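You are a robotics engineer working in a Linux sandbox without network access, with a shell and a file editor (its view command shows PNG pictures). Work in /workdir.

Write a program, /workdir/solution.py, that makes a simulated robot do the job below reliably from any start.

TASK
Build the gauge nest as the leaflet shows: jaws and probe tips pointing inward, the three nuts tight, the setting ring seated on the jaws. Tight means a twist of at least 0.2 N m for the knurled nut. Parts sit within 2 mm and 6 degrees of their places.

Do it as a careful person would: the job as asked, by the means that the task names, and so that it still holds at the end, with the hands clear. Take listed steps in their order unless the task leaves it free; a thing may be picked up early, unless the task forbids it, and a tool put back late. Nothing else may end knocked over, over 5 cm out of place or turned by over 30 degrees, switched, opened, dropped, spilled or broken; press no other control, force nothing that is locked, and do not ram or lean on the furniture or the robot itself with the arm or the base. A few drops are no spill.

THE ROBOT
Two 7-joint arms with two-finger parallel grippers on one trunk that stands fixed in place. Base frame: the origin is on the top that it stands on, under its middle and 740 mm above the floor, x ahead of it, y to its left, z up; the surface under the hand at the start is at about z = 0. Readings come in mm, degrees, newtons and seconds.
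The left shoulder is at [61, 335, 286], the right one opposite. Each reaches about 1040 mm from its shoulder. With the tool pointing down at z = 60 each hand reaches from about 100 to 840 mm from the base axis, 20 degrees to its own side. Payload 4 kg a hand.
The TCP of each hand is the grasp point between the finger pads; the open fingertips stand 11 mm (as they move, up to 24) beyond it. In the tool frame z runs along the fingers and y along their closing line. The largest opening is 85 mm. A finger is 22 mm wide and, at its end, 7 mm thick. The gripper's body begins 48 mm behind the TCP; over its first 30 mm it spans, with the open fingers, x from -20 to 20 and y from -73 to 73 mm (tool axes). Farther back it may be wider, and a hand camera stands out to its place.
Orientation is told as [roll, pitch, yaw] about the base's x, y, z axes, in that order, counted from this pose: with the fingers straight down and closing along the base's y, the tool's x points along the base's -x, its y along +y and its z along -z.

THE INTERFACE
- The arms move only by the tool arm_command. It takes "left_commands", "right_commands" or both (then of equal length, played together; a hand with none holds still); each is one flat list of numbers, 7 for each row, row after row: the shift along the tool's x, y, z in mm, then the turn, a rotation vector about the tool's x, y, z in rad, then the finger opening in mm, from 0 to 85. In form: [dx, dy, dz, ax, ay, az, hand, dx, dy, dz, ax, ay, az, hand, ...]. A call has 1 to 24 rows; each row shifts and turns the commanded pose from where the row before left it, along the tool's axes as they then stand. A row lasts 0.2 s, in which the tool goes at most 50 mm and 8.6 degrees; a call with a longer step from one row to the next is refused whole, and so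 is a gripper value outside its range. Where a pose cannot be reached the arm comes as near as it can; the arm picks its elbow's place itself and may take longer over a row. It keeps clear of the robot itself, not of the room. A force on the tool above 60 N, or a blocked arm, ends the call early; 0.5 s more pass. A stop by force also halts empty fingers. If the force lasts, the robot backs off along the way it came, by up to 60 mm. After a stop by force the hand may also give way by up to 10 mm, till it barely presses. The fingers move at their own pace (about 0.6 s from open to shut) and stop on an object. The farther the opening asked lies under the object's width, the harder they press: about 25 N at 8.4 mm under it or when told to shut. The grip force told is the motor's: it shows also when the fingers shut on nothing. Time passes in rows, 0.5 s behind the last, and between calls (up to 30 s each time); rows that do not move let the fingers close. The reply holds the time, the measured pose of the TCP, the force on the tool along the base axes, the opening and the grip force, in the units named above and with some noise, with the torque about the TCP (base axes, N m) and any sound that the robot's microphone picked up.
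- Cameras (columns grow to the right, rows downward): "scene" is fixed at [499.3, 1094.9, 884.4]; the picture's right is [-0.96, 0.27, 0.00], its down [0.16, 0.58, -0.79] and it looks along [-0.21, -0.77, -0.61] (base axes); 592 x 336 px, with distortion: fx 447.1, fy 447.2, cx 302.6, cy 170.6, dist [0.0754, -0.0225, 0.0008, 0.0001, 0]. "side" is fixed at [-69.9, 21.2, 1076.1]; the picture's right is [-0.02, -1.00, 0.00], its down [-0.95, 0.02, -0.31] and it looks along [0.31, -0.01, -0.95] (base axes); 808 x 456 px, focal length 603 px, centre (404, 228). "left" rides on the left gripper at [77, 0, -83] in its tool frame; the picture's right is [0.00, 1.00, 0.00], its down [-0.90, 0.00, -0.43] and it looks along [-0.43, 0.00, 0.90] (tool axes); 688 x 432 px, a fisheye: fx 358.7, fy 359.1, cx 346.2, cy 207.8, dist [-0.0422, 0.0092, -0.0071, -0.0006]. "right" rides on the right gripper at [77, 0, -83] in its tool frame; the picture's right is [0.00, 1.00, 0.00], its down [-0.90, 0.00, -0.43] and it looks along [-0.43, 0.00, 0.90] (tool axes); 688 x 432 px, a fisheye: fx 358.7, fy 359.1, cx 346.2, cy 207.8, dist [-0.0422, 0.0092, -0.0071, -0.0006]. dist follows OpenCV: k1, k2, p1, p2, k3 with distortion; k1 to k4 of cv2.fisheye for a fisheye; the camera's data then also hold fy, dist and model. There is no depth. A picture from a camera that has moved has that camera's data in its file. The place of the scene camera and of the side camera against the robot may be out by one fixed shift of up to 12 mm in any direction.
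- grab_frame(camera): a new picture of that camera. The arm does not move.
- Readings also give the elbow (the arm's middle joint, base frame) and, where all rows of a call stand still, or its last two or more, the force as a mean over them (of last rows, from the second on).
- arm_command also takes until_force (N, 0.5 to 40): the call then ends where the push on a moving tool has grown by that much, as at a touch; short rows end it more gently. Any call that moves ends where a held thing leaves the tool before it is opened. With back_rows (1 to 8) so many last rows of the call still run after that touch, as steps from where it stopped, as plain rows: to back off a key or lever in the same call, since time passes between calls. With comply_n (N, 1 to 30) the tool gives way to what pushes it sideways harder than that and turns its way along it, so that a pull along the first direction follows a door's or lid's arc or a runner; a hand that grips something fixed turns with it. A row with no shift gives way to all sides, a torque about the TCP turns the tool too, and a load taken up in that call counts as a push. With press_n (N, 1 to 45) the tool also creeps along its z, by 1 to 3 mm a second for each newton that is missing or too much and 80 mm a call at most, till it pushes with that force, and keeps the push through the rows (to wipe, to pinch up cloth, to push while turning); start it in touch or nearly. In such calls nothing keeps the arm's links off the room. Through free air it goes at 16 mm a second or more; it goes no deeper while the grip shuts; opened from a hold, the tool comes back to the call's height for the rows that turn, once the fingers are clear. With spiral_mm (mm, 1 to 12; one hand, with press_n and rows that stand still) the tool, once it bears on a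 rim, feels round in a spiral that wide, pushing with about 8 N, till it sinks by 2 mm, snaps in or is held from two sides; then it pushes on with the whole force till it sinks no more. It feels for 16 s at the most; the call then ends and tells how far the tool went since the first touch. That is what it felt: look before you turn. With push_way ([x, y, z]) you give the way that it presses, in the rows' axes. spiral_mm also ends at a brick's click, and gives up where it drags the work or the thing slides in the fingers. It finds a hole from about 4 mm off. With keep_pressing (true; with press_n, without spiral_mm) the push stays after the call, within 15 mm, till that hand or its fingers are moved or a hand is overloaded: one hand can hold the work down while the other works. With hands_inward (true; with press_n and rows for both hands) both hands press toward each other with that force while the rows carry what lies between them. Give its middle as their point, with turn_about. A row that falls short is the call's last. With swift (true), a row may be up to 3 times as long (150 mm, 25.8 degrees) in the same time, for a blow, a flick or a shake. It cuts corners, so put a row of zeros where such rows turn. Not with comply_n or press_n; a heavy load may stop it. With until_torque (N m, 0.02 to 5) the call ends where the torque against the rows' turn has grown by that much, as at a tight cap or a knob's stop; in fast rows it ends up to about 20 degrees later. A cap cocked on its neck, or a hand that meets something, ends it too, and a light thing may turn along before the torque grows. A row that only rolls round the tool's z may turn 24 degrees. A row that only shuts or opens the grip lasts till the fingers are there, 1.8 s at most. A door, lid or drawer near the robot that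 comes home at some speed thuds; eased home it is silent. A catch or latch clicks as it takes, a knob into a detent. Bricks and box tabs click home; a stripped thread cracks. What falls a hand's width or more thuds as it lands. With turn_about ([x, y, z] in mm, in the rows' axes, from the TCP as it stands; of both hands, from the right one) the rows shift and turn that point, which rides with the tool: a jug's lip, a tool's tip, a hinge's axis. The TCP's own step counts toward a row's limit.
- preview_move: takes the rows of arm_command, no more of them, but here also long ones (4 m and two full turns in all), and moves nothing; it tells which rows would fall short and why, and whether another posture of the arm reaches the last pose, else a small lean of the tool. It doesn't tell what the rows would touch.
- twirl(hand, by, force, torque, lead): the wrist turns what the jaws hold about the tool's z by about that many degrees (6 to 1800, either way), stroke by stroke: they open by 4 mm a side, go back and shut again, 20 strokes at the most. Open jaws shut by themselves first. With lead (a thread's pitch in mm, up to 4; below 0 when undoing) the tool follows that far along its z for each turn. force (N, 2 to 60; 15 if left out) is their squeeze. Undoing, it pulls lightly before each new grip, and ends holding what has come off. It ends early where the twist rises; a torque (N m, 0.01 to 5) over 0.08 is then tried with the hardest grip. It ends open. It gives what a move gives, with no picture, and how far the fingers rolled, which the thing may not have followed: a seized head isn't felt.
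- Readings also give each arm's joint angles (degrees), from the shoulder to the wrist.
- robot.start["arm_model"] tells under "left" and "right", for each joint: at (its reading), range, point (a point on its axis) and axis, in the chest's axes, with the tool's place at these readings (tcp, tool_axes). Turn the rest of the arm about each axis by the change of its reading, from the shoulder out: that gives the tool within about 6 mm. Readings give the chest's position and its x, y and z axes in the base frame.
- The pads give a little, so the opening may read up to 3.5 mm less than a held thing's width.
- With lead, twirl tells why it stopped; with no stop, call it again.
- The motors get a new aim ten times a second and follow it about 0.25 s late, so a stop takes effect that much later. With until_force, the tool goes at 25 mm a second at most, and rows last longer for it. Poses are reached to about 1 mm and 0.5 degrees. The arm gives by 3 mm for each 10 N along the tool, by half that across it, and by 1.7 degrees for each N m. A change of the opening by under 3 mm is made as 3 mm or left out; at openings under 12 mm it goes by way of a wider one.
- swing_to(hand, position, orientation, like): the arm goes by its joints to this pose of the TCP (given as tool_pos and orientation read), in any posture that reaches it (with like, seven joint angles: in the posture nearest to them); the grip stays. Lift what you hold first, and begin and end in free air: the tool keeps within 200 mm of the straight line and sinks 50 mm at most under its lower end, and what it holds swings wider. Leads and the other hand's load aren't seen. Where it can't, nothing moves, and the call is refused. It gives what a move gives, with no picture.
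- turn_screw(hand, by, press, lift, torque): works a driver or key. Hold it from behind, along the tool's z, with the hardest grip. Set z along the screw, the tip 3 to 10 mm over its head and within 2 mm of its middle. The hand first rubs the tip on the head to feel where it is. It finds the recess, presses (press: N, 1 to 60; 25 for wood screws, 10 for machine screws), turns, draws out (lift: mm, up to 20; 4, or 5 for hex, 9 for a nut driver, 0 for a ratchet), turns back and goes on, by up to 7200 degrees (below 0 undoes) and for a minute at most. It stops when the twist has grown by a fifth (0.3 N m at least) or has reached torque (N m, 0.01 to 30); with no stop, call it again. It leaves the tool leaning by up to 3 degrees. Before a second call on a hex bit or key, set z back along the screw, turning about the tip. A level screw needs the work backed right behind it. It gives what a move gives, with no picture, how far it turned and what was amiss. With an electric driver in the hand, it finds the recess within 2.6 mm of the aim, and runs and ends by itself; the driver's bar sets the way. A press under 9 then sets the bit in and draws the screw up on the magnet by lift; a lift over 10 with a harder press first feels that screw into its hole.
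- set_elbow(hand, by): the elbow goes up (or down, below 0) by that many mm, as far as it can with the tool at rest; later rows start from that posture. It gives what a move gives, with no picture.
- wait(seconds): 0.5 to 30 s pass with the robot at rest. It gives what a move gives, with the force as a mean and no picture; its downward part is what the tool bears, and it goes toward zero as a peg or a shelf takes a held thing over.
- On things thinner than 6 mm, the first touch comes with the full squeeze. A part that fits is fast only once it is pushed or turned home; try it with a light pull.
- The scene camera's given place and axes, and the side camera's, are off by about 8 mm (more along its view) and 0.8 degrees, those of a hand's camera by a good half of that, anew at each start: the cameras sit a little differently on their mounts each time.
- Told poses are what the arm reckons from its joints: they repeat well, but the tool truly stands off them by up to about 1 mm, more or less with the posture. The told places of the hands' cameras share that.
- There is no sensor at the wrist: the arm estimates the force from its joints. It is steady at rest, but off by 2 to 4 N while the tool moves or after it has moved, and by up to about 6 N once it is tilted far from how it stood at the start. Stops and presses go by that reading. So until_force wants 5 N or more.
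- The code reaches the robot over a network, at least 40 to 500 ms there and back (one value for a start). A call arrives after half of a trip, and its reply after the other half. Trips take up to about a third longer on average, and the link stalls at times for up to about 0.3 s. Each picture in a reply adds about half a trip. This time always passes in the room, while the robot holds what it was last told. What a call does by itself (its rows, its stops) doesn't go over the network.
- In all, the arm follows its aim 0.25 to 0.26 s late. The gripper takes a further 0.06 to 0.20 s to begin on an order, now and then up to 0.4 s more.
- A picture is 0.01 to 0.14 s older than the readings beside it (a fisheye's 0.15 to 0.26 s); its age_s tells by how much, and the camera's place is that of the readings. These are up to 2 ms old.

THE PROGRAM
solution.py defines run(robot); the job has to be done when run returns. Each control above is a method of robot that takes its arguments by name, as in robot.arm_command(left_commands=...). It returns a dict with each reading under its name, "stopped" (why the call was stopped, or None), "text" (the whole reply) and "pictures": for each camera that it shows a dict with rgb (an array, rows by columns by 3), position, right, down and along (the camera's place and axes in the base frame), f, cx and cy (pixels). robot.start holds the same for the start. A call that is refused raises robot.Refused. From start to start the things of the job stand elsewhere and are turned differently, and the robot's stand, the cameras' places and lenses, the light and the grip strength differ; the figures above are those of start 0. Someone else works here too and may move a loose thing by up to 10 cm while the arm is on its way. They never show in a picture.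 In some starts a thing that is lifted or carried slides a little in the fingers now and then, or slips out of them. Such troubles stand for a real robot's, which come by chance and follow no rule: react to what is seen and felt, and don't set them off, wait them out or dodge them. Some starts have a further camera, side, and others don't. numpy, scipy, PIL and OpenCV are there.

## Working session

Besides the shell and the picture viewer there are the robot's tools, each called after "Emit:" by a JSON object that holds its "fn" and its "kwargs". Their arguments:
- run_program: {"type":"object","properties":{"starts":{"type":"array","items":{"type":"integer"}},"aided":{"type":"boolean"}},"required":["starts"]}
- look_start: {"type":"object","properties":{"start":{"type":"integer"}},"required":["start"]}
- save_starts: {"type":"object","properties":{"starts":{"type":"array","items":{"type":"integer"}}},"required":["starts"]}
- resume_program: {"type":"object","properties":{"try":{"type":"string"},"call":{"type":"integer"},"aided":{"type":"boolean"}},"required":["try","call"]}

Start 0 reads:
time: 0.0
left_tool_pos: [535.2, 454.3, 247.5]
left_orientation: [0.0, 0.0, -0.1]
left_contact_force: [0.0, 0.0, 0.0]
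left_wrist_torque: [0.0, 0.0, 0.0]
left_grip_width: 85.1
left_gripper_force: 0.1
left_joint angles: [13.5, 32.3, 47.3, 82.8, -23.9, 75.4, -144.6]
left_elbow: [284.0, 284.2, 638.9]
right_tool_pos: [457.2, -51.2, 260.5]
right_orientation: [0.0, 0.0, -0.1]
right_contact_force: [0.0, 0.0, 0.0]
right_wrist_torque: [0.0, 0.0, 0.0]
right_grip_width: 85.1
right_gripper_force: 0.0
right_joint angles: [22.6, 27.7, -19.6, 80.6, 9.4, 73.3, 137.0]
right_elbow: [240.9, -261.0, 660.0]
chest position: [-0.2, 0.2, 285.7]
chest axes: [[1.0, -0.0004, 0.0], [0.0004, 1.0, 0.0], [0.0, 0.0, 1.0]]
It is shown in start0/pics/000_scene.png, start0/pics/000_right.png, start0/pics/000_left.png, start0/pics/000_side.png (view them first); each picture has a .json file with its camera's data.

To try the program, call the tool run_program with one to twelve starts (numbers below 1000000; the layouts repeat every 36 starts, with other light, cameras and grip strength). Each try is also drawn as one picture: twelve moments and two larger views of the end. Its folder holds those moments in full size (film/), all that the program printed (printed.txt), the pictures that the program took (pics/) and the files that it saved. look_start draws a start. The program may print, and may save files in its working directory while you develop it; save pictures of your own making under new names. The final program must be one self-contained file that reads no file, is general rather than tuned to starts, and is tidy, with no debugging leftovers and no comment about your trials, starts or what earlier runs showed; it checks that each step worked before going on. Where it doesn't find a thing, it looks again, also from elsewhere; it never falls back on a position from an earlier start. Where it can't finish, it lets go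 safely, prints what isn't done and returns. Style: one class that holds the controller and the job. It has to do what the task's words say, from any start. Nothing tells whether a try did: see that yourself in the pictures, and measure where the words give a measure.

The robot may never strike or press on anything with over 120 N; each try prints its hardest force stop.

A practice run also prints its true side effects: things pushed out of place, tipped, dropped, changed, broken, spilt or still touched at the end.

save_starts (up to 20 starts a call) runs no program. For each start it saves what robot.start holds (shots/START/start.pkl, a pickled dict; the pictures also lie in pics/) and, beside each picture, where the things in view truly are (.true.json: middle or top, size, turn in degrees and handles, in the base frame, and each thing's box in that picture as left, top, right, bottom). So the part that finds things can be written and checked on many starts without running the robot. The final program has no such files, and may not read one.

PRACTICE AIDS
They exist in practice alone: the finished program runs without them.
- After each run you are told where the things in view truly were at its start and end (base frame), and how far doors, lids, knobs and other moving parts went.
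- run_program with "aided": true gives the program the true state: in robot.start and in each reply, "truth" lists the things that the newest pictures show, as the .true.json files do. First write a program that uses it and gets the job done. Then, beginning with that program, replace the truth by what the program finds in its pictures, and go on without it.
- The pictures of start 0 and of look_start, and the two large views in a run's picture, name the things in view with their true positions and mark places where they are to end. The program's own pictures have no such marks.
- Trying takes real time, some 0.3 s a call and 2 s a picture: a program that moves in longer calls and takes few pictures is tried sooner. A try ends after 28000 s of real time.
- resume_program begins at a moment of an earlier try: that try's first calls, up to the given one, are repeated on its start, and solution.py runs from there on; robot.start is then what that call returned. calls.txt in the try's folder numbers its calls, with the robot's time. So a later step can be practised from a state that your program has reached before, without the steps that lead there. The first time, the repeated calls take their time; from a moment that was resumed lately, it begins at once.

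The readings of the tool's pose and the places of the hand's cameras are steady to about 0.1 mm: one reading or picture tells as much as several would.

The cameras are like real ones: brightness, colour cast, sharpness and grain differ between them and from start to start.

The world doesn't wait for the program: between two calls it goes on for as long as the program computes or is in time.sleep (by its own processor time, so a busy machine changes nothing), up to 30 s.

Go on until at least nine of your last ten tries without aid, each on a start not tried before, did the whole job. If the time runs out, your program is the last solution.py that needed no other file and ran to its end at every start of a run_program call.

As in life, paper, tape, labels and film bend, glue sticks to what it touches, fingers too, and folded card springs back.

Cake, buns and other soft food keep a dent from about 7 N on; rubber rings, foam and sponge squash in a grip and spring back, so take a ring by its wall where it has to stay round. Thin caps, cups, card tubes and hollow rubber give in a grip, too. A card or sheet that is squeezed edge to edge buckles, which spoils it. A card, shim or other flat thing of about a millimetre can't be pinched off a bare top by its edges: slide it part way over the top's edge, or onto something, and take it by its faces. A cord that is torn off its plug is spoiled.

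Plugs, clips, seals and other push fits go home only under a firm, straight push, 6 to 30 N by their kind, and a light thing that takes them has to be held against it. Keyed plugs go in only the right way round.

```bash
cd /workdir && ls -laR . | head -50 && cat start0/pics/*.json; nproc; free -g; python3 -c "import cv2, scipy, numpy; print(cv2.__version__, scipy.__version__, numpy.__version__)"; python3 --version
```

```text
.:
total 16
drwxr-xr-x  4 agent agent 4096 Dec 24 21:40 .
drwxr-xr-x 22 root  root  4096 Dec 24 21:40 ..
drwxr-xr-x  2 agent agent 4096 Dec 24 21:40 pics
drwxr-xr-x  3 agent agent 4096 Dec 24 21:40 start0

./pics:
total 8
drwxr-xr-x 2 agent agent 4096 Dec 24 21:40 .
drwxr-xr-x 4 agent agent 4096 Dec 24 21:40 ..

./start0:
total 12
drwxr-xr-x 3 agent agent 4096 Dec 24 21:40 .
drwxr-xr-x 4 agent agent 4096 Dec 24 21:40 ..
drwxr-xr-x 2 agent agent 4096 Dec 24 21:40 pics

./start0/pics:
total 1684
drwxr-xr-x 2 agent agent   4096 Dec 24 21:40 .
drwxr-xr-x 3 agent agent   4096 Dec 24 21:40 ..
-rw-r--r-- 1 agent agent    272 Jan  1  1970 000_left.json
-rw-r--r-- 1 agent agent 393897 Jan  1  1970 000_left.png
-rw-r--r-- 1 agent agent    270 Jan  1  1970 000_right.json
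-rw-r--r-- 1 agent agent 473483 Jan  1  1970 000_right.png
-rw-r--r-- 1 agent agent    273 Jan  1  1970 000_scene.json
-rw-r--r-- 1 agent agent 306241 Jan  1  1970 000_scene.png
-rw-r--r-- 1 agent agent    196 Jan  1  1970 000_side.json
-rw-r--r-- 1 agent agent 517173 Jan  1  1970 000_side.png
{"position": [459.1, 454.7, 330.3], "right": [0.0013, 1.0, -0.0001], "down": [0.9033, -0.0011, 0.4291], "along": [0.4291, -0.0007, -0.9033], "f": 358.7, "cx": 346.2, "cy": 207.8, "fy": 359.1, "dist": [-0.0422, 0.0092, -0.0071, -0.0006], "model": "fisheye", "age_s": 0.173}{"position": [380.8, -51.4, 342.8], "right": [0.002, 1.0, 0.0002], "down": [0.9034, -0.0019, 0.4289], "along": [0.4289, -0.0006, -0.9034], "f": 358.7, "cx": 346.2, "cy": 207.8, "fy": 359.1, "dist": [-0.0422, 0.0092, -0.0071, -0.0006], "model": "fisheye", "age_s": 0.188}{"position": [499.3, 1094.9, 884.4], "right": [-0.9633, 0.2685, 0.0], "down": [0.1631, 0.585, -0.7945], "along": [-0.2133, -0.7653, -0.6073], "f": 447.1, "cx": 302.6, "cy": 170.6, "fy": 447.2, "dist": [0.0754, -0.0225, 0.0008, 0.0001, 0], "model": "radial", "age_s": 0.107}{"position": [-69.9, 21.2, 1076.1], "right": [-0.0182, -0.9998, 0.0], "down": [-0.9514, 0.0173, -0.3075], "along": [0.3075, -0.0056, -0.9515], "f": 602.6, "cx": 404.0, "cy": 228.0, "age_s": 0.125}2
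               total        used        free      shared  buff/cache   available
Mem:               3           0           3           0           0           3
Swap:              0           0           0
4.12.0 1.16.1 2.3.5
Python 3.13.15
```

View /workdir/start0/pics/000_scene.png

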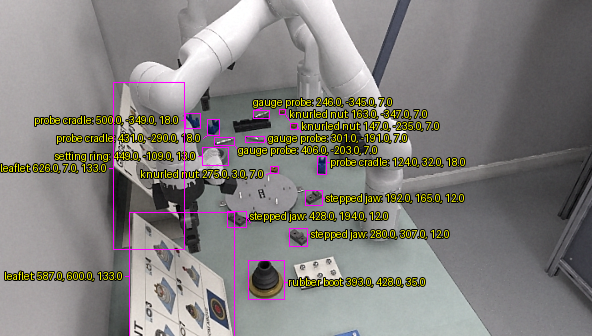

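View /workdir/start0/pics/000_right.png

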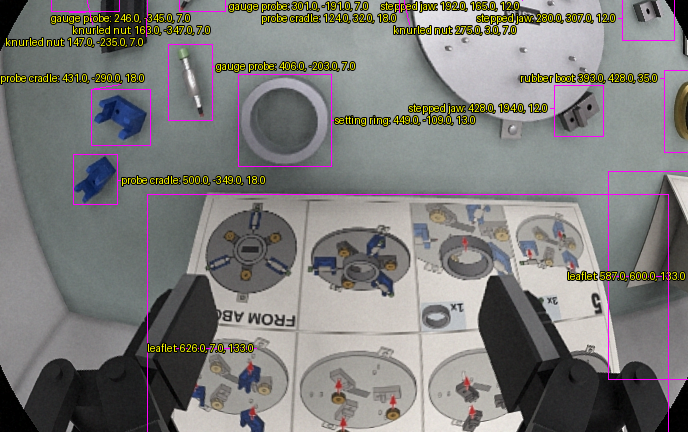

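View /workdir/start0/pics/000_left.png

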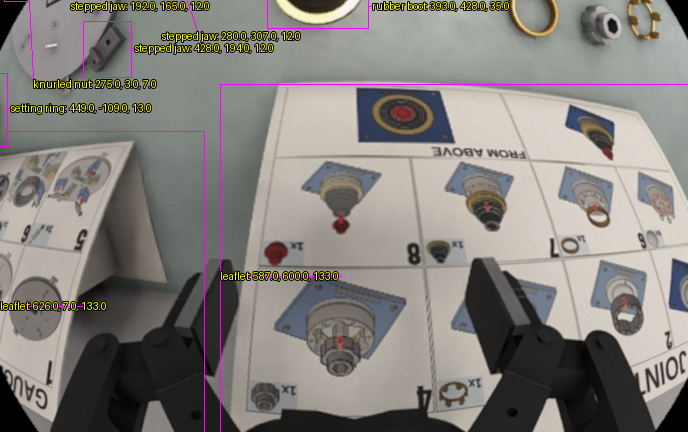

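View /workdir/start0/pics/000_side.png

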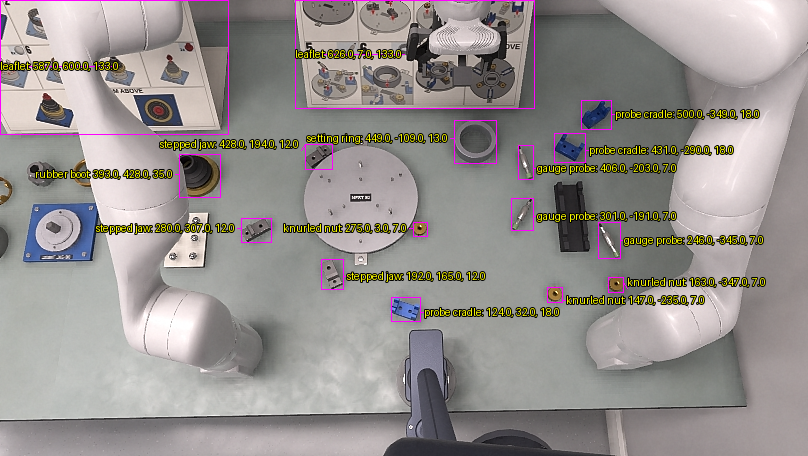

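Emit:
{"fn": "save_starts", "kwargs": {"starts": [0,1,2,3,4,5,6,7,8,9,10,11,12,13,14,15,16,17]}}

```text
shots/0: start.pkl, pics/000_scene.true.json, pics/000_right.true.json, pics/000_left.true.json, pics/000_side.true.json
shots/1: start.pkl, pics/000_scene.true.json, pics/000_right.true.json, pics/000_left.true.json, pics/000_side.true.json
shots/2: start.pkl, pics/000_scene.true.json, pics/000_right.true.json, pics/000_left.true.json, pics/000_side.true.json
shots/3: start.pkl, pics/000_scene.true.json, pics/000_right.true.json, pics/000_left.true.json, pics/000_side.true.json
shots/4: start.pkl, pics/000_scene.true.json, pics/000_right.true.json, pics/000_left.true.json, pics/000_side.true.json
shots/5: start.pkl, pics/000_scene.true.json, pics/000_right.true.json, pics/000_left.true.json, pics/000_side.true.json
shots/6: start.pkl, pics/000_scene.true.json, pics/000_right.true.json, pics/000_left.true.json, pics/000_side.true.json
shots/7: start.pkl, pics/000_scene.true.json, pics/000_right.true.json, pics/000_left.true.json, pics/000_side.true.json
shots/8: start.pkl, pics/000_scene.true.json, pics/000_right.true.json, pics/000_left.true.json, pics/000_side.true.json
shots/9: start.pkl, pics/000_scene.true.json, pics/000_right.true.json, pics/000_left.true.json, pics/000_side.true.json
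shots/10: start.pkl, pics/000_scene.true.json, pics/000_right.true.json, pics/000_left.true.json, pics/000_side.true.json
shots/11: start.pkl, pics/000_scene.true.json, pics/000_right.true.json, pics/000_left.true.json, pics/000_side.true.json
shots/12: start.pkl, pics/000_scene.true.json, pics/000_right.true.json, pics/000_left.true.json, pics/000_side.true.json
shots/13: start.pkl, pics/000_scene.true.json, pics/000_right.true.json, pics/000_left.true.json, pics/000_side.true.json
shots/14: start.pkl, pics/000_scene.true.json, pics/000_right.true.json, pics/000_left.true.json, pics/000_side.true.json
shots/15: start.pkl, pics/000_scene.true.json, pics/000_right.true.json, pics/000_left.true.json, pics/000_side.true.json
shots/16: start.pkl, pics/000_scene.true.json, pics/000_right.true.json, pics/000_left.true.json, pics/000_side.true.json
shots/17: start.pkl, pics/000_scene.true.json, pics/000_right.true.json, pics/000_left.true.json, pics/000_side.true.json
```

Emit:
{"fn": "save_starts", "kwargs": {"starts": [18,19,20,21,22,23,24,25,26,27,28,29,30,31,32,33,34,35]}}

```text
shots/18: start.pkl, pics/000_scene.true.json, pics/000_right.true.json, pics/000_left.true.json, pics/000_side.true.json
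shots/19: start.pkl, pics/000_scene.true.json, pics/000_right.true.json, pics/000_left.true.json, pics/000_side.true.json
shots/20: start.pkl, pics/000_scene.true.json, pics/000_right.true.json, pics/000_left.true.json, pics/000_side.true.json
shots/21: start.pkl, pics/000_scene.true.json, pics/000_right.true.json, pics/000_left.true.json, pics/000_side.true.json
shots/22: start.pkl, pics/000_scene.true.json, pics/000_right.true.json, pics/000_left.true.json, pics/000_side.true.json
shots/23: start.pkl, pics/000_scene.true.json, pics/000_right.true.json, pics/000_left.true.json, pics/000_side.true.json
shots/24: start.pkl, pics/000_scene.true.json, pics/000_right.true.json, pics/000_left.true.json, pics/000_side.true.json
shots/25: start.pkl, pics/000_scene.true.json, pics/000_right.true.json, pics/000_left.true.json, pics/000_side.true.json
shots/26: start.pkl, pics/000_scene.true.json, pics/000_right.true.json, pics/000_left.true.json, pics/000_side.true.json
shots/27: start.pkl, pics/000_scene.true.json, pics/000_right.true.json, pics/000_left.true.json, pics/000_side.true.json
shots/28: start.pkl, pics/000_scene.true.json, pics/000_right.true.json, pics/000_left.true.json, pics/000_side.true.json
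shots/29: start.pkl, pics/000_scene.true.json, pics/000_right.true.json, pics/000_left.true.json, pics/000_side.true.json
shots/30: start.pkl, pics/000_scene.true.json, pics/000_right.true.json, pics/000_left.true.json, pics/000_side.true.json
shots/31: start.pkl, pics/000_scene.true.json, pics/000_right.true.json, pics/000_left.true.json, pics/000_side.true.json
shots/32: start.pkl, pics/000_scene.true.json, pics/000_right.true.json, pics/000_left.true.json, pics/000_side.true.json
shots/33: start.pkl, pics/000_scene.true.json, pics/000_right.true.json, pics/000_left.true.json, pics/000_side.true.json
shots/34: start.pkl, pics/000_scene.true.json, pics/000_right.true.json, pics/000_left.true.json, pics/000_side.true.json
shots/35: start.pkl, pics/000_scene.true.json, pics/000_right.true.json, pics/000_left.true.json, pics/000_side.true.json
```

```bash
cd /workdir && ls shots/0 shots/0/pics; cat shots/0/pics/000_side.true.json; echo; python3 -c "
import pickle
s=pickle.load(open('shots/0/start.pkl','rb'))
for k,v in s.items():
    if k!='pictures': print(k, ':', v)
print({k:list(v.keys()) for k,v in s['pictures'].items()})
"
```

```text
shots/0:
pics
start.pkl

shots/0/pics:
000_left.json
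000_left.png
000_left.true.json
000_right.json
000_right.png
000_right.true.json
000_scene.json
000_scene.png
000_scene.true.json
000_side.json
000_side.png
000_side.true.json
{"time_s": 0.0, "things": [{"name": "stepped jaw", "centre": [428.0, 194.0, 12.0], "size": [49.0, 22.0, 23.0], "yaw": 126.0, "tilt": 0, "foot_top_z": [0.0, 23.0], "box": [305, 144, 332, 169]}, {"name": "probe cradle", "centre": [431.0, -290.0, 18.0], "size": [46.0, 24.0, 35.0], "yaw": 56.0, "tilt": 0, "foot_top_z": [0.0, 35.0], "box": [554, 133, 585, 162]}, {"name": "gauge probe", "centre": [246.0, -345.0, 7.0], "size": [69.0, 14.0, 14.0], "yaw": -158.0, "tilt": 0, "foot_top_z": [0.0, 14.0], "box": [598, 222, 620, 258]}, {"name": "stepped jaw", "centre": [192.0, 165.0, 12.0], "size": [49.0, 22.0, 23.0], "yaw": 24.0, "tilt": 0, "foot_top_z": [0.0, 23.0], "box": [321, 259, 343, 289]}, {"name": "probe cradle", "centre": [500.0, -349.0, 18.0], "size": [46.0, 24.0, 35.0], "yaw": 125.0, "tilt": 0, "foot_top_z": [0.0, 35.0], "box": [581, 100, 611, 129]}, {"name": "gauge probe", "centre": [406.0, -203.0, 7.0], "size": [69.0, 14.0, 14.0], "yaw": -166.0, "tilt": 0, "foot_top_z": [0.0, 14.0], "box": [518, 145, 533, 179]}, {"name": "stepped jaw", "centre": [280.0, 307.0, 12.0], "size": [49.0, 22.0, 23.0], "yaw": -60.0, "tilt": 0, "foot_top_z": [0.0, 23.0], "box": [241, 218, 271, 242]}, {"name": "probe cradle", "centre": [124.0, 32.0, 18.0], "size": [46.0, 24.0, 35.0], "yaw": 70.0, "tilt": 0, "foot_top_z": [0.0, 35.0], "box": [391, 297, 420, 321]}, {"name": "gauge probe", "centre": [301.0, -191.0, 7.0], "size": [69.0, 14.0, 14.0], "yaw": 147.0, "tilt": 0, "foot_top_z": [0.0, 14.0], "box": [511, 198, 533, 230]}, {"name": "setting ring", "centre": [449.0, -109.0, 13.0], "size": [80.0, 80.0, 26.0], "yaw": 128.0, "tilt":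 0, "foot_top_z": [0.0, 26.0], "box": [454, 120, 496, 163]}, {"name": "knurled nut", "centre": [275.0, 3.0, 7.0], "size": [26.0, 26.0, 14.0], "yaw": -21.0, "tilt": 0, "foot_top_z": [0.0, 14.0], "box": [413, 222, 427, 236]}, {"name": "knurled nut", "centre": [163.0, -347.0, 7.0], "size": [26.0, 26.0, 14.0], "yaw": -158.0, "tilt": 0, "foot_top_z": [0.0, 14.0], "box": [608, 277, 623, 292]}, {"name": "knurled nut", "centre": [147.0, -235.0, 7.0], "size": [26.0, 26.0, 14.0], "yaw": -50.0, "tilt": 0, "foot_top_z": [0.0, 14.0], "box": [547, 287, 562, 302]}, {"name": "leaflet", "centre": [587.0, 600.0, 133.0], "size": [420.0, 193.0, 265.0], "yaw": -90.0, "tilt": 0, "foot_top_z": [0.0, 265.0], "box": [0, 0, 228, 134]}, {"name": "leaflet", "centre": [626.0, 7.0, 133.0], "size": [420.0, 193.0, 265.0], "yaw": -92.0, "tilt": 0, "foot_top_z": [0.0, 265.0], "box": [295, 0, 534, 108]}, {"name": "rubber boot", "centre": [393.0, 428.0, 35.0], "size": [88.0, 86.0, 69.0], "yaw": 180.0, "tilt": 0, "foot_top_z": [0.0, 69.0], "box": [179, 154, 220, 197]}]}
stopped : None
text : time: 0.0
left_tool_pos: [535.2, 454.3, 247.5]
left_orientation: [0.0, 0.0, -0.1]
left_contact_force: [0.0, 0.0, 0.0]
left_wrist_torque: [0.0, 0.0, 0.0]
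left_grip_width: 85.1
left_gripper_force: 0.1
left_joint angles: [13.5, 32.3, 47.3, 82.8, -23.9, 75.4, -144.6]
left_elbow: [284.0, 284.2, 638.9]
right_tool_pos: [457.2, -51.2, 260.5]
right_orientation: [0.0, 0.0, -0.1]
right_contact_force: [0.0, 0.0, 0.0]
right_wrist_torque: [0.0, 0.0, 0.0]
right_grip_width: 85.1
right_gripper_force: 0.0
right_joint angles: [22.6, 27.7, -19.6, 80.6, 9.4, 73.3, 137.0]
right_elbow: [240.9, -261.0, 660.0]
chest position: [-0.2, 0.2, 285.7]
chest axes: [[1.0, -0.0004, 0.0], [0.0004, 1.0, 0.0], [0.0, 0.0, 1.0]]
time : 0.0
left_tool_pos : [535.2, 454.3, 247.5]
left_orientation : [0.0, 0.0, -0.1]
left_contact_force : [0.0, 0.0, 0.0]
left_wrist_torque : [0.0, 0.0, 0.0]
left_grip_width : 85.1
left_gripper_force : 0.1
left_joint angles : [13.5, 32.3, 47.3, 82.8, -23.9, 75.4, -144.6]
left_elbow : [284.0, 284.2, 638.9]
right_tool_pos : [457.2, -51.2, 260.5]
right_orientation : [0.0, 0.0, -0.1]
right_contact_force : [0.0, 0.0, 0.0]
right_wrist_torque : [0.0, 0.0, 0.0]
right_grip_width : 85.1
right_gripper_force : 0.0
right_joint angles : [22.6, 27.7, -19.6, 80.6, 9.4, 73.3, 137.0]
right_elbow : [240.9, -261.0, 660.0]
chest position : [-0.2, 0.2, 285.7]
chest axes : [[1.0, -0.0004, 0.0], [0.0004, 1.0, 0.0], [0.0, 0.0, 1.0]]
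arm_model : {'left': {'at': [13.48, 32.26, 47.27, 82.77, -23.94, 75.35, -144.57], 'range': [[-175.0, 175.0], [-126.0, 126.0], [-175.0, 175.0], [2.0, 145.0], [-175.0, 175.0], [-117.0, 117.0], [-175.0, 175.0]], 'point': [[60.0, 330.0, -128.3], [61.3, 335.2, 0.0], [171.9, 315.2, 177.9], [284.0, 283.9, 353.3], [451.2, 395.6, 298.1], [534.9, 454.8, 271.4], [535.0, 454.6, 103.9]], 'axis': [[0.0, 0.0, -1.0], [0.2331, 0.9724, 0.0], [0.5191, -0.1245, 0.8456], [-0.4459, 0.8046, 0.3922], [0.7887, 0.5603, -0.2528], [-0.5792, 0.8152, -0.0004], [0.0003, -0.0003, -1.0]], 'slides': [False, False, False, False, False, False, False], 'tcp': [535.1, 454.6, -38.1], 'tool_axes': [[-1.0, 0.0006, -0.0003], [0.0006, 1.0, -0.0003], [0.0003, -0.0003, -1.0]]}, 'right': {'at': [22.62, 27.66, -19.65, 80.65, 9.38, 73.29, 137.05], 'range': [[-175.0, 175.0], [-126.0, 126.0], [-175.0, 175.0], [2.0, 145.0], [-175.0, 175.0], [-117.0, 117.0], [-175.0, 175.0]], 'point': [[60.0, -330.0, -128.3], [62.1, -335.0, 0.0], [154.7, -303.3, 186.4], [240.8, -260.9, 373.7], [383.0, -120.2, 314.8], [457.2, -51.1, 284.3], [457.1, -50.9, 116.9]], 'axis': [[0.0, 0.0, 1.0], [-0.3846, 0.9231, 0.0], [-0.4285, -0.1786, -0.8857], [-0.6371, 0.7548, 0.1561], [-0.7018, -0.6518, 0.2874], [-0.6806, 0.7327, 0.0], [-0.0001, 0.0, 1.0]], 'slides': [False, False, False, False, False, False, False], 'tcp': [457.1, -50.9, -25.2], 'tool_axes': [[-1.0, 0.0011, -0.0001], [0.0011, 1.0, 0.0], [0.0001, 0.0, -1.0]]}}
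{'scene': ['position', 'right', 'down', 'along', 'f', 'cx', 'cy', 'fy', 'dist', 'model', 'age_s', 'rgb'], 'right': ['position', 'right', 'down', 'along', 'f', 'cx', 'cy', 'fy', 'dist', 'model', 'age_s', 'rgb'], 'left': ['position', 'right', 'down', 'along', 'f', 'cx', 'cy', 'fy', 'dist', 'model', 'age_s', 'rgb'], 'side': ['position', 'right', 'down', 'along', 'f', 'cx', 'cy', 'age_s', 'rgb']}
```

```bash
cd /workdir && mkdir -p dev v && cat > dev/summ.py <<'E'
import pickle, json, glob, numpy as np
for i in range(36):
    s=pickle.load(open(f'shots/{i}/start.pkl','rb'))
    th={}
    for f in glob.glob(f'shots/{i}/pics/*.true.json'):
        for t in json.load(open(f))['things']:
            th[(t['name'],tuple(t['centre']))]=t
    out=[]
    for n in ['stepped jaw','knurled nut','probe cradle','gauge probe','setting ring','leaflet']:
        out.append(n.split()[-1][:3]+':'+' '.join('(%d,%d)'%tuple(k[1][:2]) + ('T%d'%t['tilt'] if t['tilt'] else '') for k,t in th.items() if k[0]==n))
    oth=set(k[0] for k in th)-set(['stepped jaw','knurled nut','probe cradle','gauge probe','setting ring','leaflet'])
    print(i,'side' in s['pictures'],' '.join(out),oth)
E
python3 dev/summ.py
```

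```text
0 True jaw:(428,194) (192,165) (280,307) nut:(275,3) (163,-347) (147,-235) cra:(431,-290) (500,-349) (124,32) pro:(246,-345) (406,-203) (301,-191) rin:(449,-109) lea:(587,600) (626,7) {'rubber boot'}
1 True jaw:(498,411) (375,376) (210,380) nut:(370,-74) (478,71) (299,-58) cra:(412,-220) (464,-38) (341,43) pro:(150,-214) (210,-6) (279,-265) rin:(93,-124) lea:(587,700) (615,69) {'rubber boot'}
2 True jaw:(176,-230) (190,-132) (221,-389) nut:(368,-548) (431,-643) (465,-389) cra:(157,-610) (359,-484) (170,-772) pro:(266,-538) (373,-771) (409,-329) rin:(493,-795) lea: {'steel ball', 'rubber boot'}
3 True jaw:(168,-225) (175,-350) (452,-134) nut:(59,-568) (442,-711) (280,-561) cra:(485,-206) (453,-439) (147,-777) pro:(158,-507) (382,-553) (319,-772) rin:(300,-449) lea: {'steel ball', 'rubber boot'}
4 True jaw:(302,-350) (427,-303) (206,-395) nut:(388,-1006) (462,-631) (222,-735) cra:(442,-777) (88,-882) (361,-791) pro:(343,-699) (169,-838) (340,-1093) rin:(133,-629) lea:(587,0) {'rubber boot', 'cage ring'}
5 True jaw:(354,382) (257,401) (462,167) nut:(283,-353) (41,-162) (372,-387) cra:(235,-6) (367,36) (424,-88) pro:(118,-182) (434,-184) (464,64) rin:(181,106) lea: {'steel ball', 'rubber boot', 'probe rest'}
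6 True jaw:(343,345) (471,277) (454,84) nut:(152,-178) (503,-288) (343,-54) cra:(419,-27) (361,-169) (243,-97) pro:(483,-35) (383,-323) (457,-195) rin:(189,62) lea:(622,42) {'rubber boot', 'probe rest'}
7 True jaw:(400,-404) (254,-124) (74,-121) nut:(404,-650) (417,-494) (402,-775) cra:(331,-454) (326,-367) (415,-574) pro:(334,-532) (157,-342) (183,-762) rin:(230,-475) lea:(560,-304) (537,250) {'probe rest'}
8 True jaw:(341,6) (512,-64) (159,-75) nut:(460,-392) (375,-398) (215,-298) cra:(423,-662) (342,-498) (412,-333) pro:(283,-346) (153,-720) (358,-689) rin:(194,-494) lea:(629,-329) {'rubber boot', 'probe rest'}
9 True jaw:(95,-146) (467,-258) (460,-21) nut:(415,-658) (314,-310) (275,-732) cra:(422,-555) (162,-632) (386,-322) pro:(178,-364) (437,-419) (169,-552) rin:(331,-437) lea:(633,-224) {'rubber boot', 'probe rest'}
10 True jaw:(474,442) (266,347) (472,119) nut:(65,-104) (465,27) (254,-70) cra:(416,-358) (205,43) (569,-178) pro:(147,-43) (276,46) (415,-135) rin:(371,60) lea:(622,86) {'steel ball', 'rubber boot'}
11 True jaw:(224,-398) (363,-339) (355,-273) nut:(492,-996) (388,-664) (489,-848) cra:(601,-867) (482,-915) (394,-749) pro:(250,-971) (323,-645) (177,-614) rin:(175,-715) lea:(587,0) {'rubber boot', 'cage ring'}
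12 True jaw:(479,192) (463,73) (398,70) nut:(321,-390) (282,-250) (425,-212) cra:(411,-128) (236,28) (582,-182) pro:(477,-309) (127,-178) (471,-11) rin:(137,14) lea:(623,112) {'rubber boot', 'probe rest'}
13 True jaw:(391,270) (436,-31) (440,34) nut:(464,-317) (135,-369) (407,-269) cra:(539,-292) (264,-450) (393,-470) pro:(256,15)T17 (99,-163) (158,-51) rin:(390,-151) lea:(593,-32) {'rubber boot', 'probe rest'}
14 True jaw:(81,86) (216,182) (461,232) nut:(421,-337) (181,-331) (409,-478) cra:(413,-244) (512,-485) (329,-154) pro:(177,-48) (170,-123) (467,-186) rin:(266,-422) lea:(619,-77) {'rubber boot', 'probe rest'}
15 True jaw:(486,-199) (166,-259) (447,-81) nut:(26,-628) (410,-663) (435,-574) cra:(338,-418) (236,-831) (383,-550) pro:(269,-489) (451,-444) (87,-506) rin:(384,-822) lea:(631,-372) {'steel ball', 'rubber boot'}
16 True jaw:(338,-137) (178,-248) (214,-339) nut:(279,-746) (394,-585) (156,-682) cra:(326,-595) (463,-544) (247,-481) pro:(460,-739) (309,-485) (372,-486) rin:(403,-849) lea: {'steel ball', 'rubber boot', 'probe rest'}
17 True jaw:(317,425) (311,369) (468,348) nut:(325,-104) (120,-201) (456,-332) cra:(467,-141) (219,-275) (381,-330) pro:(520,-192) (351,50) (419,-31) rin:(203,-49) lea:(614,124) {'rubber boot', 'probe rest'}
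18 True jaw:(215,-386) (281,-311) (355,-269) nut:(75,-659) (461,-690) (404,-842) cra:(358,-616) (521,-895) (202,-585) pro:(95,-532) (296,-970) (140,-815) rin:(271,-753) lea:(587,0) {'rubber boot', 'cage ring'}
19 True jaw:(143,21) (226,-35) (41,-146) nut:(310,-613) (364,-353) (329,-710) cra:(53,-219) (38,-663) (344,-285) pro:(241,-678) (309,-392) (165,-467) rin:(238,-379) lea:(522,-285) {'steel ball', 'rubber boot'}
20 True jaw:(455,-1) (365,23) (206,27) nut:(323,-672) (210,-768) (463,-340) cra:(76,-535) (397,-328) (70,-645) pro:(428,-497) (500,-672) (412,-586) rin:(292,-487) lea: {'steel ball', 'rubber boot'}
21 True jaw:(473,395) (196,323) (398,343) nut:(327,-23) (93,-214) (420,-285) cra:(409,-172) (539,-264) (430,123) pro:(399,30) (440,-32) (359,-355) rin:(114,18) lea:(587,700) {'rubber boot', 'cage ring'}
22 True jaw:(363,363) (266,346) (479,365) nut:(219,13) (380,-51) (231,-281) cra:(232,-111) (467,0) (408,59) pro:(369,-263) (457,-84) (267,110) rin:(232,-361) lea:(617,100) {'rubber boot', 'probe rest'}
23 True jaw:(222,319) (464,61) (453,321) nut:(422,-325) (326,-21) (484,-133) cra:(123,-39) (380,63) (179,-273) pro:(130,-149) (152,89) (451,-324)T75 rin:(543,-228) lea: {'steel ball', 'rubber boot', 'probe rest'}
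24 True jaw:(40,193) (156,5) (242,273) nut:(26,-190) (92,-456) (176,-360) cra:(371,-404) (268,-131) (164,-90) pro:(89,-122) (155,-185) (271,-404) rin:(347,-281) lea:(502,26) {'rubber boot', 'probe rest'}
25 True jaw:(296,-377) (554,-406) (221,-696) nut:(427,-884) (330,-789) (311,-708) cra:(157,-1091) (157,-793) (392,-814) pro:(306,-1105) (236,-803) (439,-1005) rin:(66,-653) lea:(537,-50) {'inner race', 'cage ring'}
26 True jaw:(357,371) (458,419) (465,107) nut:(554,-218) (425,-295) (450,-2) cra:(292,76) (396,-132) (373,60) pro:(474,-218) (333,-313) (469,-108) rin:(213,-18) lea:(587,700) {'steel ball', 'rubber boot'}
27 True jaw:(162,-234) (474,-323) (353,-163) nut:(489,-533) (386,-540) (343,-748) cra:(457,-391) (192,-607) (109,-825) pro:(271,-839) (277,-457) (486,-678) rin:(168,-428) lea:(587,200) {'rubber boot', 'probe rest'}
28 True jaw:(397,325) (164,284) (185,154) nut:(413,-52) (167,-196) (365,-437) cra:(390,-352) (512,-273) (155,-58) pro:(250,-475) (229,-76) (421,-288) rin:(318,-180) lea:(594,5) {'rubber boot', 'probe rest'}
29 True jaw:(131,-122) (403,-148) (247,-356) nut:(446,-636) (396,-504) (372,-733) cra:(151,-356) (97,-525) (241,-716) pro:(370,-690) (192,-494) (313,-468) rin:(389,-382) lea:(571,-348) (537,250) {'rubber boot'}
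30 True jaw:(192,318) (499,349) (162,236) nut:(389,-108) (329,46) (392,-200) cra:(121,-153) (64,173) (471,-191) pro:(382,20) (396,-274) (293,-346) rin:(243,0) lea:(565,70) (537,650) {'rubber boot'}
31 True jaw:(195,-141) (224,-3) (389,-109) nut:(413,-508) (99,-777) (283,-790) cra:(335,-396) (118,-644) (298,-562) pro:(25,-431) (145,-499) (350,-693) rin:(234,-402) lea:(576,-346) {'rubber boot', 'probe rest'}
32 True jaw:(159,-196) (423,-83) (332,51) nut:(227,-644) (173,-753) (544,-551) cra:(336,-373) (474,-539) (369,-487) pro:(442,-340) (456,-611) (269,-693) rin:(227,-410) lea:(630,-287) {'rubber boot', 'probe rest'}
33 True jaw:(417,-326) (324,-306) (159,-577) nut:(411,-902) (441,-1038) (93,-706) cra:(278,-967) (456,-616) (368,-631) pro:(314,-1074) (425,-751) (514,-957) rin:(267,-725) lea:(587,0) {'cage ring', 'probe rest'}
34 True jaw:(442,351) (332,428) (154,230) nut:(379,-41) (439,-80) (467,-279) cra:(269,-273) (373,80) (172,108) pro:(517,-178) (468,59) (310,-381) rin:(152,-5) lea:(587,700) {'steel ball', 'rubber boot'}
35 True jaw:(427,-180) (283,-162) (205,-389) nut:(423,-536) (122,-713) (146,-638) cra:(380,-431) (503,-742) (188,-455) pro:(287,-448) (417,-622) (325,-840) rin:(319,-578) lea:(587,200) {'rubber boot', 'probe rest'}
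```

```bash
cd /workdir && cat > dev/mont.py <<'E'
import sys, cv2, numpy as np
def mont(files, cols, out, scale=1.0):
    ims=[cv2.imread(f) if isinstance(f,str) else f for f in files]
    ims=[i for i in ims if i is not None]
    h=max(i.shape[0] for i in ims); w=max(i.shape[1] for i in ims)
    rows=(len(ims)+cols-1)//cols
    M=np.zeros((rows*h,cols*w,3),np.uint8)
    for k,i in enumerate(ims):
        M[k//cols*h:k//cols*h+i.shape[0],k%cols*w:k%cols*w+i.shape[1]]=i
    if scale!=1: M=cv2.resize(M,None,fx=scale,fy=scale,interpolation=cv2.INTER_AREA if scale<1 else cv2.INTER_CUBIC)
    cv2.imwrite(out,M)
if __name__=='__main__':
    mont(sys.argv[4:],int(sys.argv[1]),sys.argv[3],float(sys.argv[2]))
E
python3 dev/mont.py 2 1 v/m.png shots/{0,1,2,3,4,5}/pics/000_side.png
```

```text
(no output)
```

View /workdir/v/m.png

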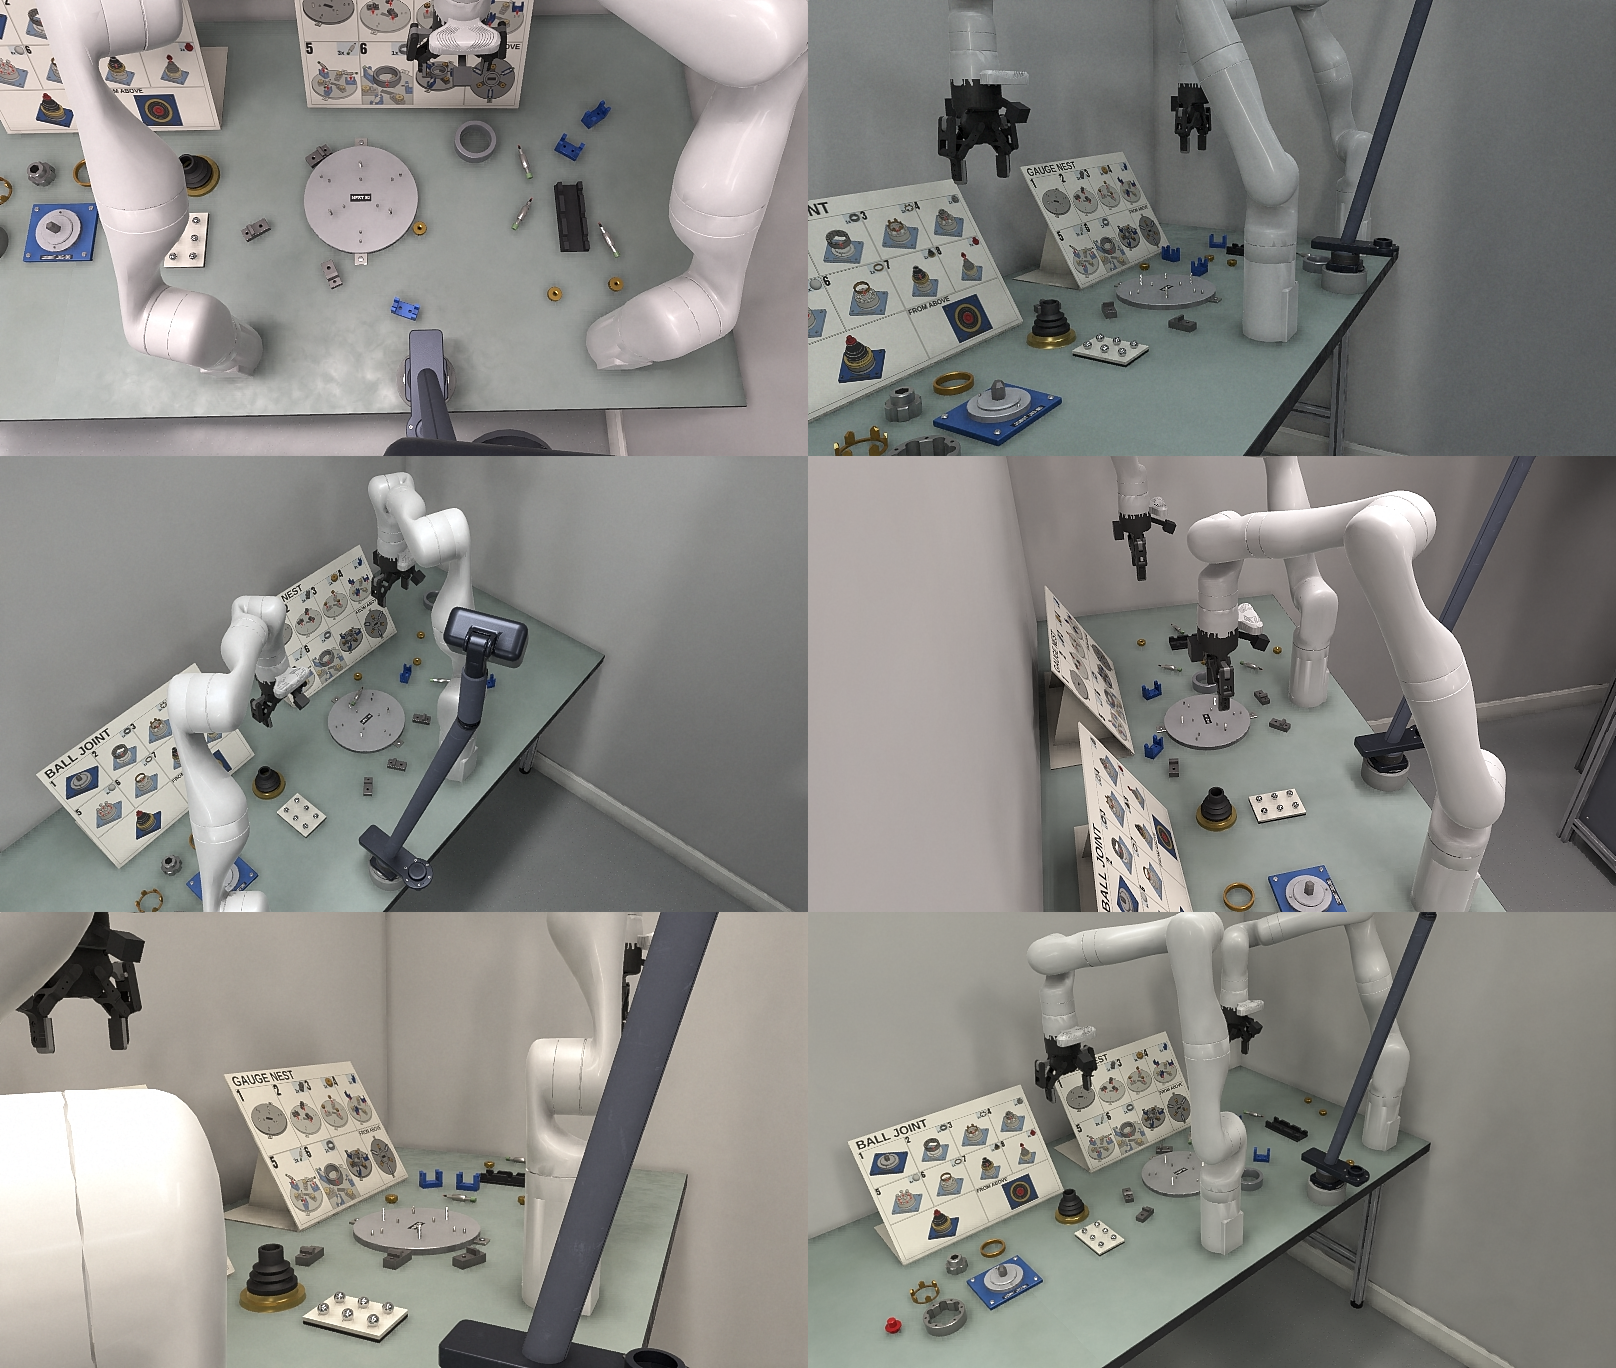

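```bash
cd /workdir && python3 dev/mont.py 3 0.9 v/m.png shots/{1,2,4,7,19,25,23,13,24}/pics/000_scene.png; python3 - <<'E'
import pickle, json, glob, numpy as np
for i in range(36):
    s=pickle.load(open(f'shots/{i}/start.pkl','rb'))
    p=s['pictures']
    print(i,s['left_tool_pos'],s['left_orientation'][2],s['right_tool_pos'],s['right_orientation'][2],[round(x) for x in p['scene']['position']],p['scene']['rgb'].shape[:2],p['right']['rgb'].shape[:2],p['right']['f'],p['right']['model'], s['arm_model']['right']['point'][0])
E
```

```text
0 [535.2, 454.3, 247.5] -0.1 [457.2, -51.2, 260.5] -0.1 [499, 1095, 884] (336, 592) (432, 688) 358.7 fisheye [60.0, -330.0, -128.3]
1 [460.6, 594.7, 296.5] -0.1 [376.4, 3.1, 300.5] -0.1 [221, 911, 779] (336, 592) (432, 688) 358.7 fisheye [60.0, -330.0, -128.3]
2 [372.7, -53.0, 253.3] 0.1 [399.9, -483.1, 305.8] 0.0 [84, 142, 860] (336, 592) (432, 688) 358.7 fisheye [60.0, -330.0, -128.3]
3 [375.1, -30.1, 273.8] 0.0 [453.9, -515.1, 331.0] 0.0 [-283, 511, 771] (336, 592) (432, 688) 358.7 fisheye [60.0, -330.0, -128.3]
4 [542.0, -44.4, 332.3] 0.0 [61.9, -676.8, 325.4] 0.0 [131, 89, 1021] (336, 592) (432, 688) 358.7 fisheye [60.0, -330.0, -128.3]
5 [386.6, 493.5, 335.3] -0.1 [374.9, -27.2, 278.0] 0.1 [266, 863, 622] (336, 592) (432, 688) 358.7 fisheye [60.0, -330.0, -128.3]
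6 [434.1, 384.3, 338.3] 0.0 [375.3, -16.0, 271.5] 0.1 [272, 785, 623] (336, 592) (432, 688) 358.7 fisheye [60.0, -330.0, -128.3]
7 [543.4, -7.2, 295.9] 0.0 [433.9, -523.3, 261.1] 0.0 [-128, 266, 822] (336, 592) (432, 688) 358.7 fisheye [60.0, -330.0, -128.3]
8 [543.4, -4.1, 320.3] 0.0 [441.9, -509.5, 302.4] 0.0 [52, 222, 883] (336, 592) (432, 688) 358.7 fisheye [60.0, -330.0, -128.3]
9 [540.6, -57.6, 289.3] 0.0 [421.3, -495.5, 276.3] 0.0 [-360, 521, 912] (336, 592) (432, 688) 358.7 fisheye [60.0, -330.0, -128.3]
10 [427.1, 507.1, 324.7] 0.0 [376.4, 6.8, 285.8] -0.1 [67, 802, 657] (336, 592) (432, 688) 358.7 fisheye [60.0, -330.0, -128.3]
11 [375.7, -12.3, 248.5] 0.0 [209.3, -781.5, 292.2] 0.0 [171, 158, 917] (336, 592) (432, 688) 358.7 fisheye [60.0, -330.0, -128.3]
12 [406.4, 215.0, 321.9] 0.0 [441.1, -130.6, 319.1] 0.0 [592, 446, 831] (336, 592) (432, 688) 358.7 fisheye [60.0, -330.0, -128.3]
13 [420.1, 186.1, 355.6] -0.1 [500.3, -212.1, 271.0] 0.0 [256, 624, 654] (336, 592) (432, 688) 358.7 fisheye [60.0, -330.0, -128.3]
14 [538.0, 78.0, 300.8] 0.0 [430.3, -331.1, 294.7] -0.1 [314, 677, 663] (336, 592) (432, 688) 358.7 fisheye [60.0, -330.0, -128.3]
15 [452.3, -83.0, 295.2] 0.0 [493.9, -568.3, 252.4] 0.1 [-231, 342, 1074] (336, 592) (432, 688) 358.7 fisheye [60.0, -330.0, -128.3]
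16 [372.7, -50.8, 351.3] 0.0 [211.4, -780.4, 278.9] 0.0 [90, 39, 922] (336, 592) (432, 688) 358.7 fisheye [60.0, -330.0, -128.3]
17 [449.6, 484.9, 340.4] 0.0 [375.9, -7.3, 284.7] 0.0 [150, 672, 864] (336, 592) (432, 688) 358.7 fisheye [60.0, -330.0, -128.3]
18 [539.4, -65.8, 314.8] 0.0 [64.1, -801.8, 289.4] 0.0 [-36, 270, 690] (336, 592) (432, 688) 358.7 fisheye [60.0, -330.0, -128.3]
19 [372.0, -57.6, 249.8] 0.0 [437.8, -612.3, 271.6] 0.0 [-12, 365, 725] (336, 592) (432, 688) 358.7 fisheye [60.0, -330.0, -128.3]
20 [376.0, -20.8, 257.8] 0.1 [448.1, -451.7, 357.4] 0.0 [-694, 528, 1245] (336, 592) (432, 688) 358.7 fisheye [60.0, -330.0, -128.3]
21 [425.9, 620.5, 263.1] 0.0 [375.9, -3.7, 337.4] 0.0 [-675, 914, 1434] (336, 592) (432, 688) 358.7 fisheye [60.0, -330.0, -128.3]
22 [438.4, 448.6, 355.6] 0.0 [373.9, -34.3, 277.6] 0.1 [209, 889, 1119] (336, 592) (432, 688) 358.7 fisheye [60.0, -330.0, -128.3]
23 [446.2, 384.2, 296.3] -0.2 [445.9, -112.2, 281.3] -0.1 [-68, 890, 953] (336, 592) (432, 688) 358.7 fisheye [60.0, -330.0, -128.3]
24 [419.5, 188.0, 332.3] 0.0 [398.7, -228.1, 301.2] -0.1 [278, 553, 761] (336, 592) (432, 688) 358.7 fisheye [60.0, -330.0, -128.3]
25 [374.7, -34.5, 257.3] 0.0 [62.5, -676.0, 345.1] -0.1 [495, 103, 865] (336, 592) (432, 688) 358.7 fisheye [60.0, -330.0, -128.3]
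26 [440.2, 545.2, 307.4] -0.1 [375.4, 23.5, 293.0] 0.0 [100, 881, 644] (336, 592) (432, 688) 358.7 fisheye [60.0, -330.0, -128.3]
27 [538.8, -72.7, 302.0] 0.0 [168.8, -662.7, 331.6] 0.0 [96, 236, 804] (336, 592) (432, 688) 358.7 fisheye [60.0, -330.0, -128.3]
28 [393.5, 238.1, 344.0] -0.1 [445.5, -114.0, 249.5] -0.1 [186, 737, 642] (336, 592) (432, 688) 358.7 fisheye [60.0, -330.0, -128.3]
29 [542.8, -26.7, 302.5] 0.0 [366.2, -465.8, 324.7] 0.0 [-13, 130, 928] (336, 592) (432, 688) 358.7 fisheye [60.0, -330.0, -128.3]
30 [455.0, 450.6, 348.7] -0.1 [375.4, 30.5, 326.5] -0.1 [273, 782, 742] (336, 592) (432, 688) 358.7 fisheye [60.0, -330.0, -128.3]
31 [540.9, -52.1, 286.3] 0.0 [364.5, -545.6, 334.5] -0.1 [-86, 206, 788] (336, 592) (432, 688) 358.7 fisheye [60.0, -330.0, -128.3]
32 [542.8, -25.5, 296.2] 0.0 [424.9, -556.5, 348.6] 0.0 [-38, 88, 913] (336, 592) (432, 688) 358.7 fisheye [60.0, -330.0, -128.3]
33 [543.1, -4.8, 328.5] 0.0 [67.2, -805.2, 268.3] 0.0 [576, 196, 1350] (336, 592) (432, 688) 358.7 fisheye [60.0, -330.0, -128.3]
34 [423.9, 561.3, 297.0] -0.2 [375.8, -11.3, 324.2] 0.0 [191, 868, 738] (336, 592) (432, 688) 358.7 fisheye [60.0, -330.0, -128.3]
35 [543.3, -11.6, 298.0] 0.0 [436.0, -614.1, 299.1] 0.0 [449, 107, 949] (336, 592) (432, 688) 358.7 fisheye [60.0, -330.0, -128.3]
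```

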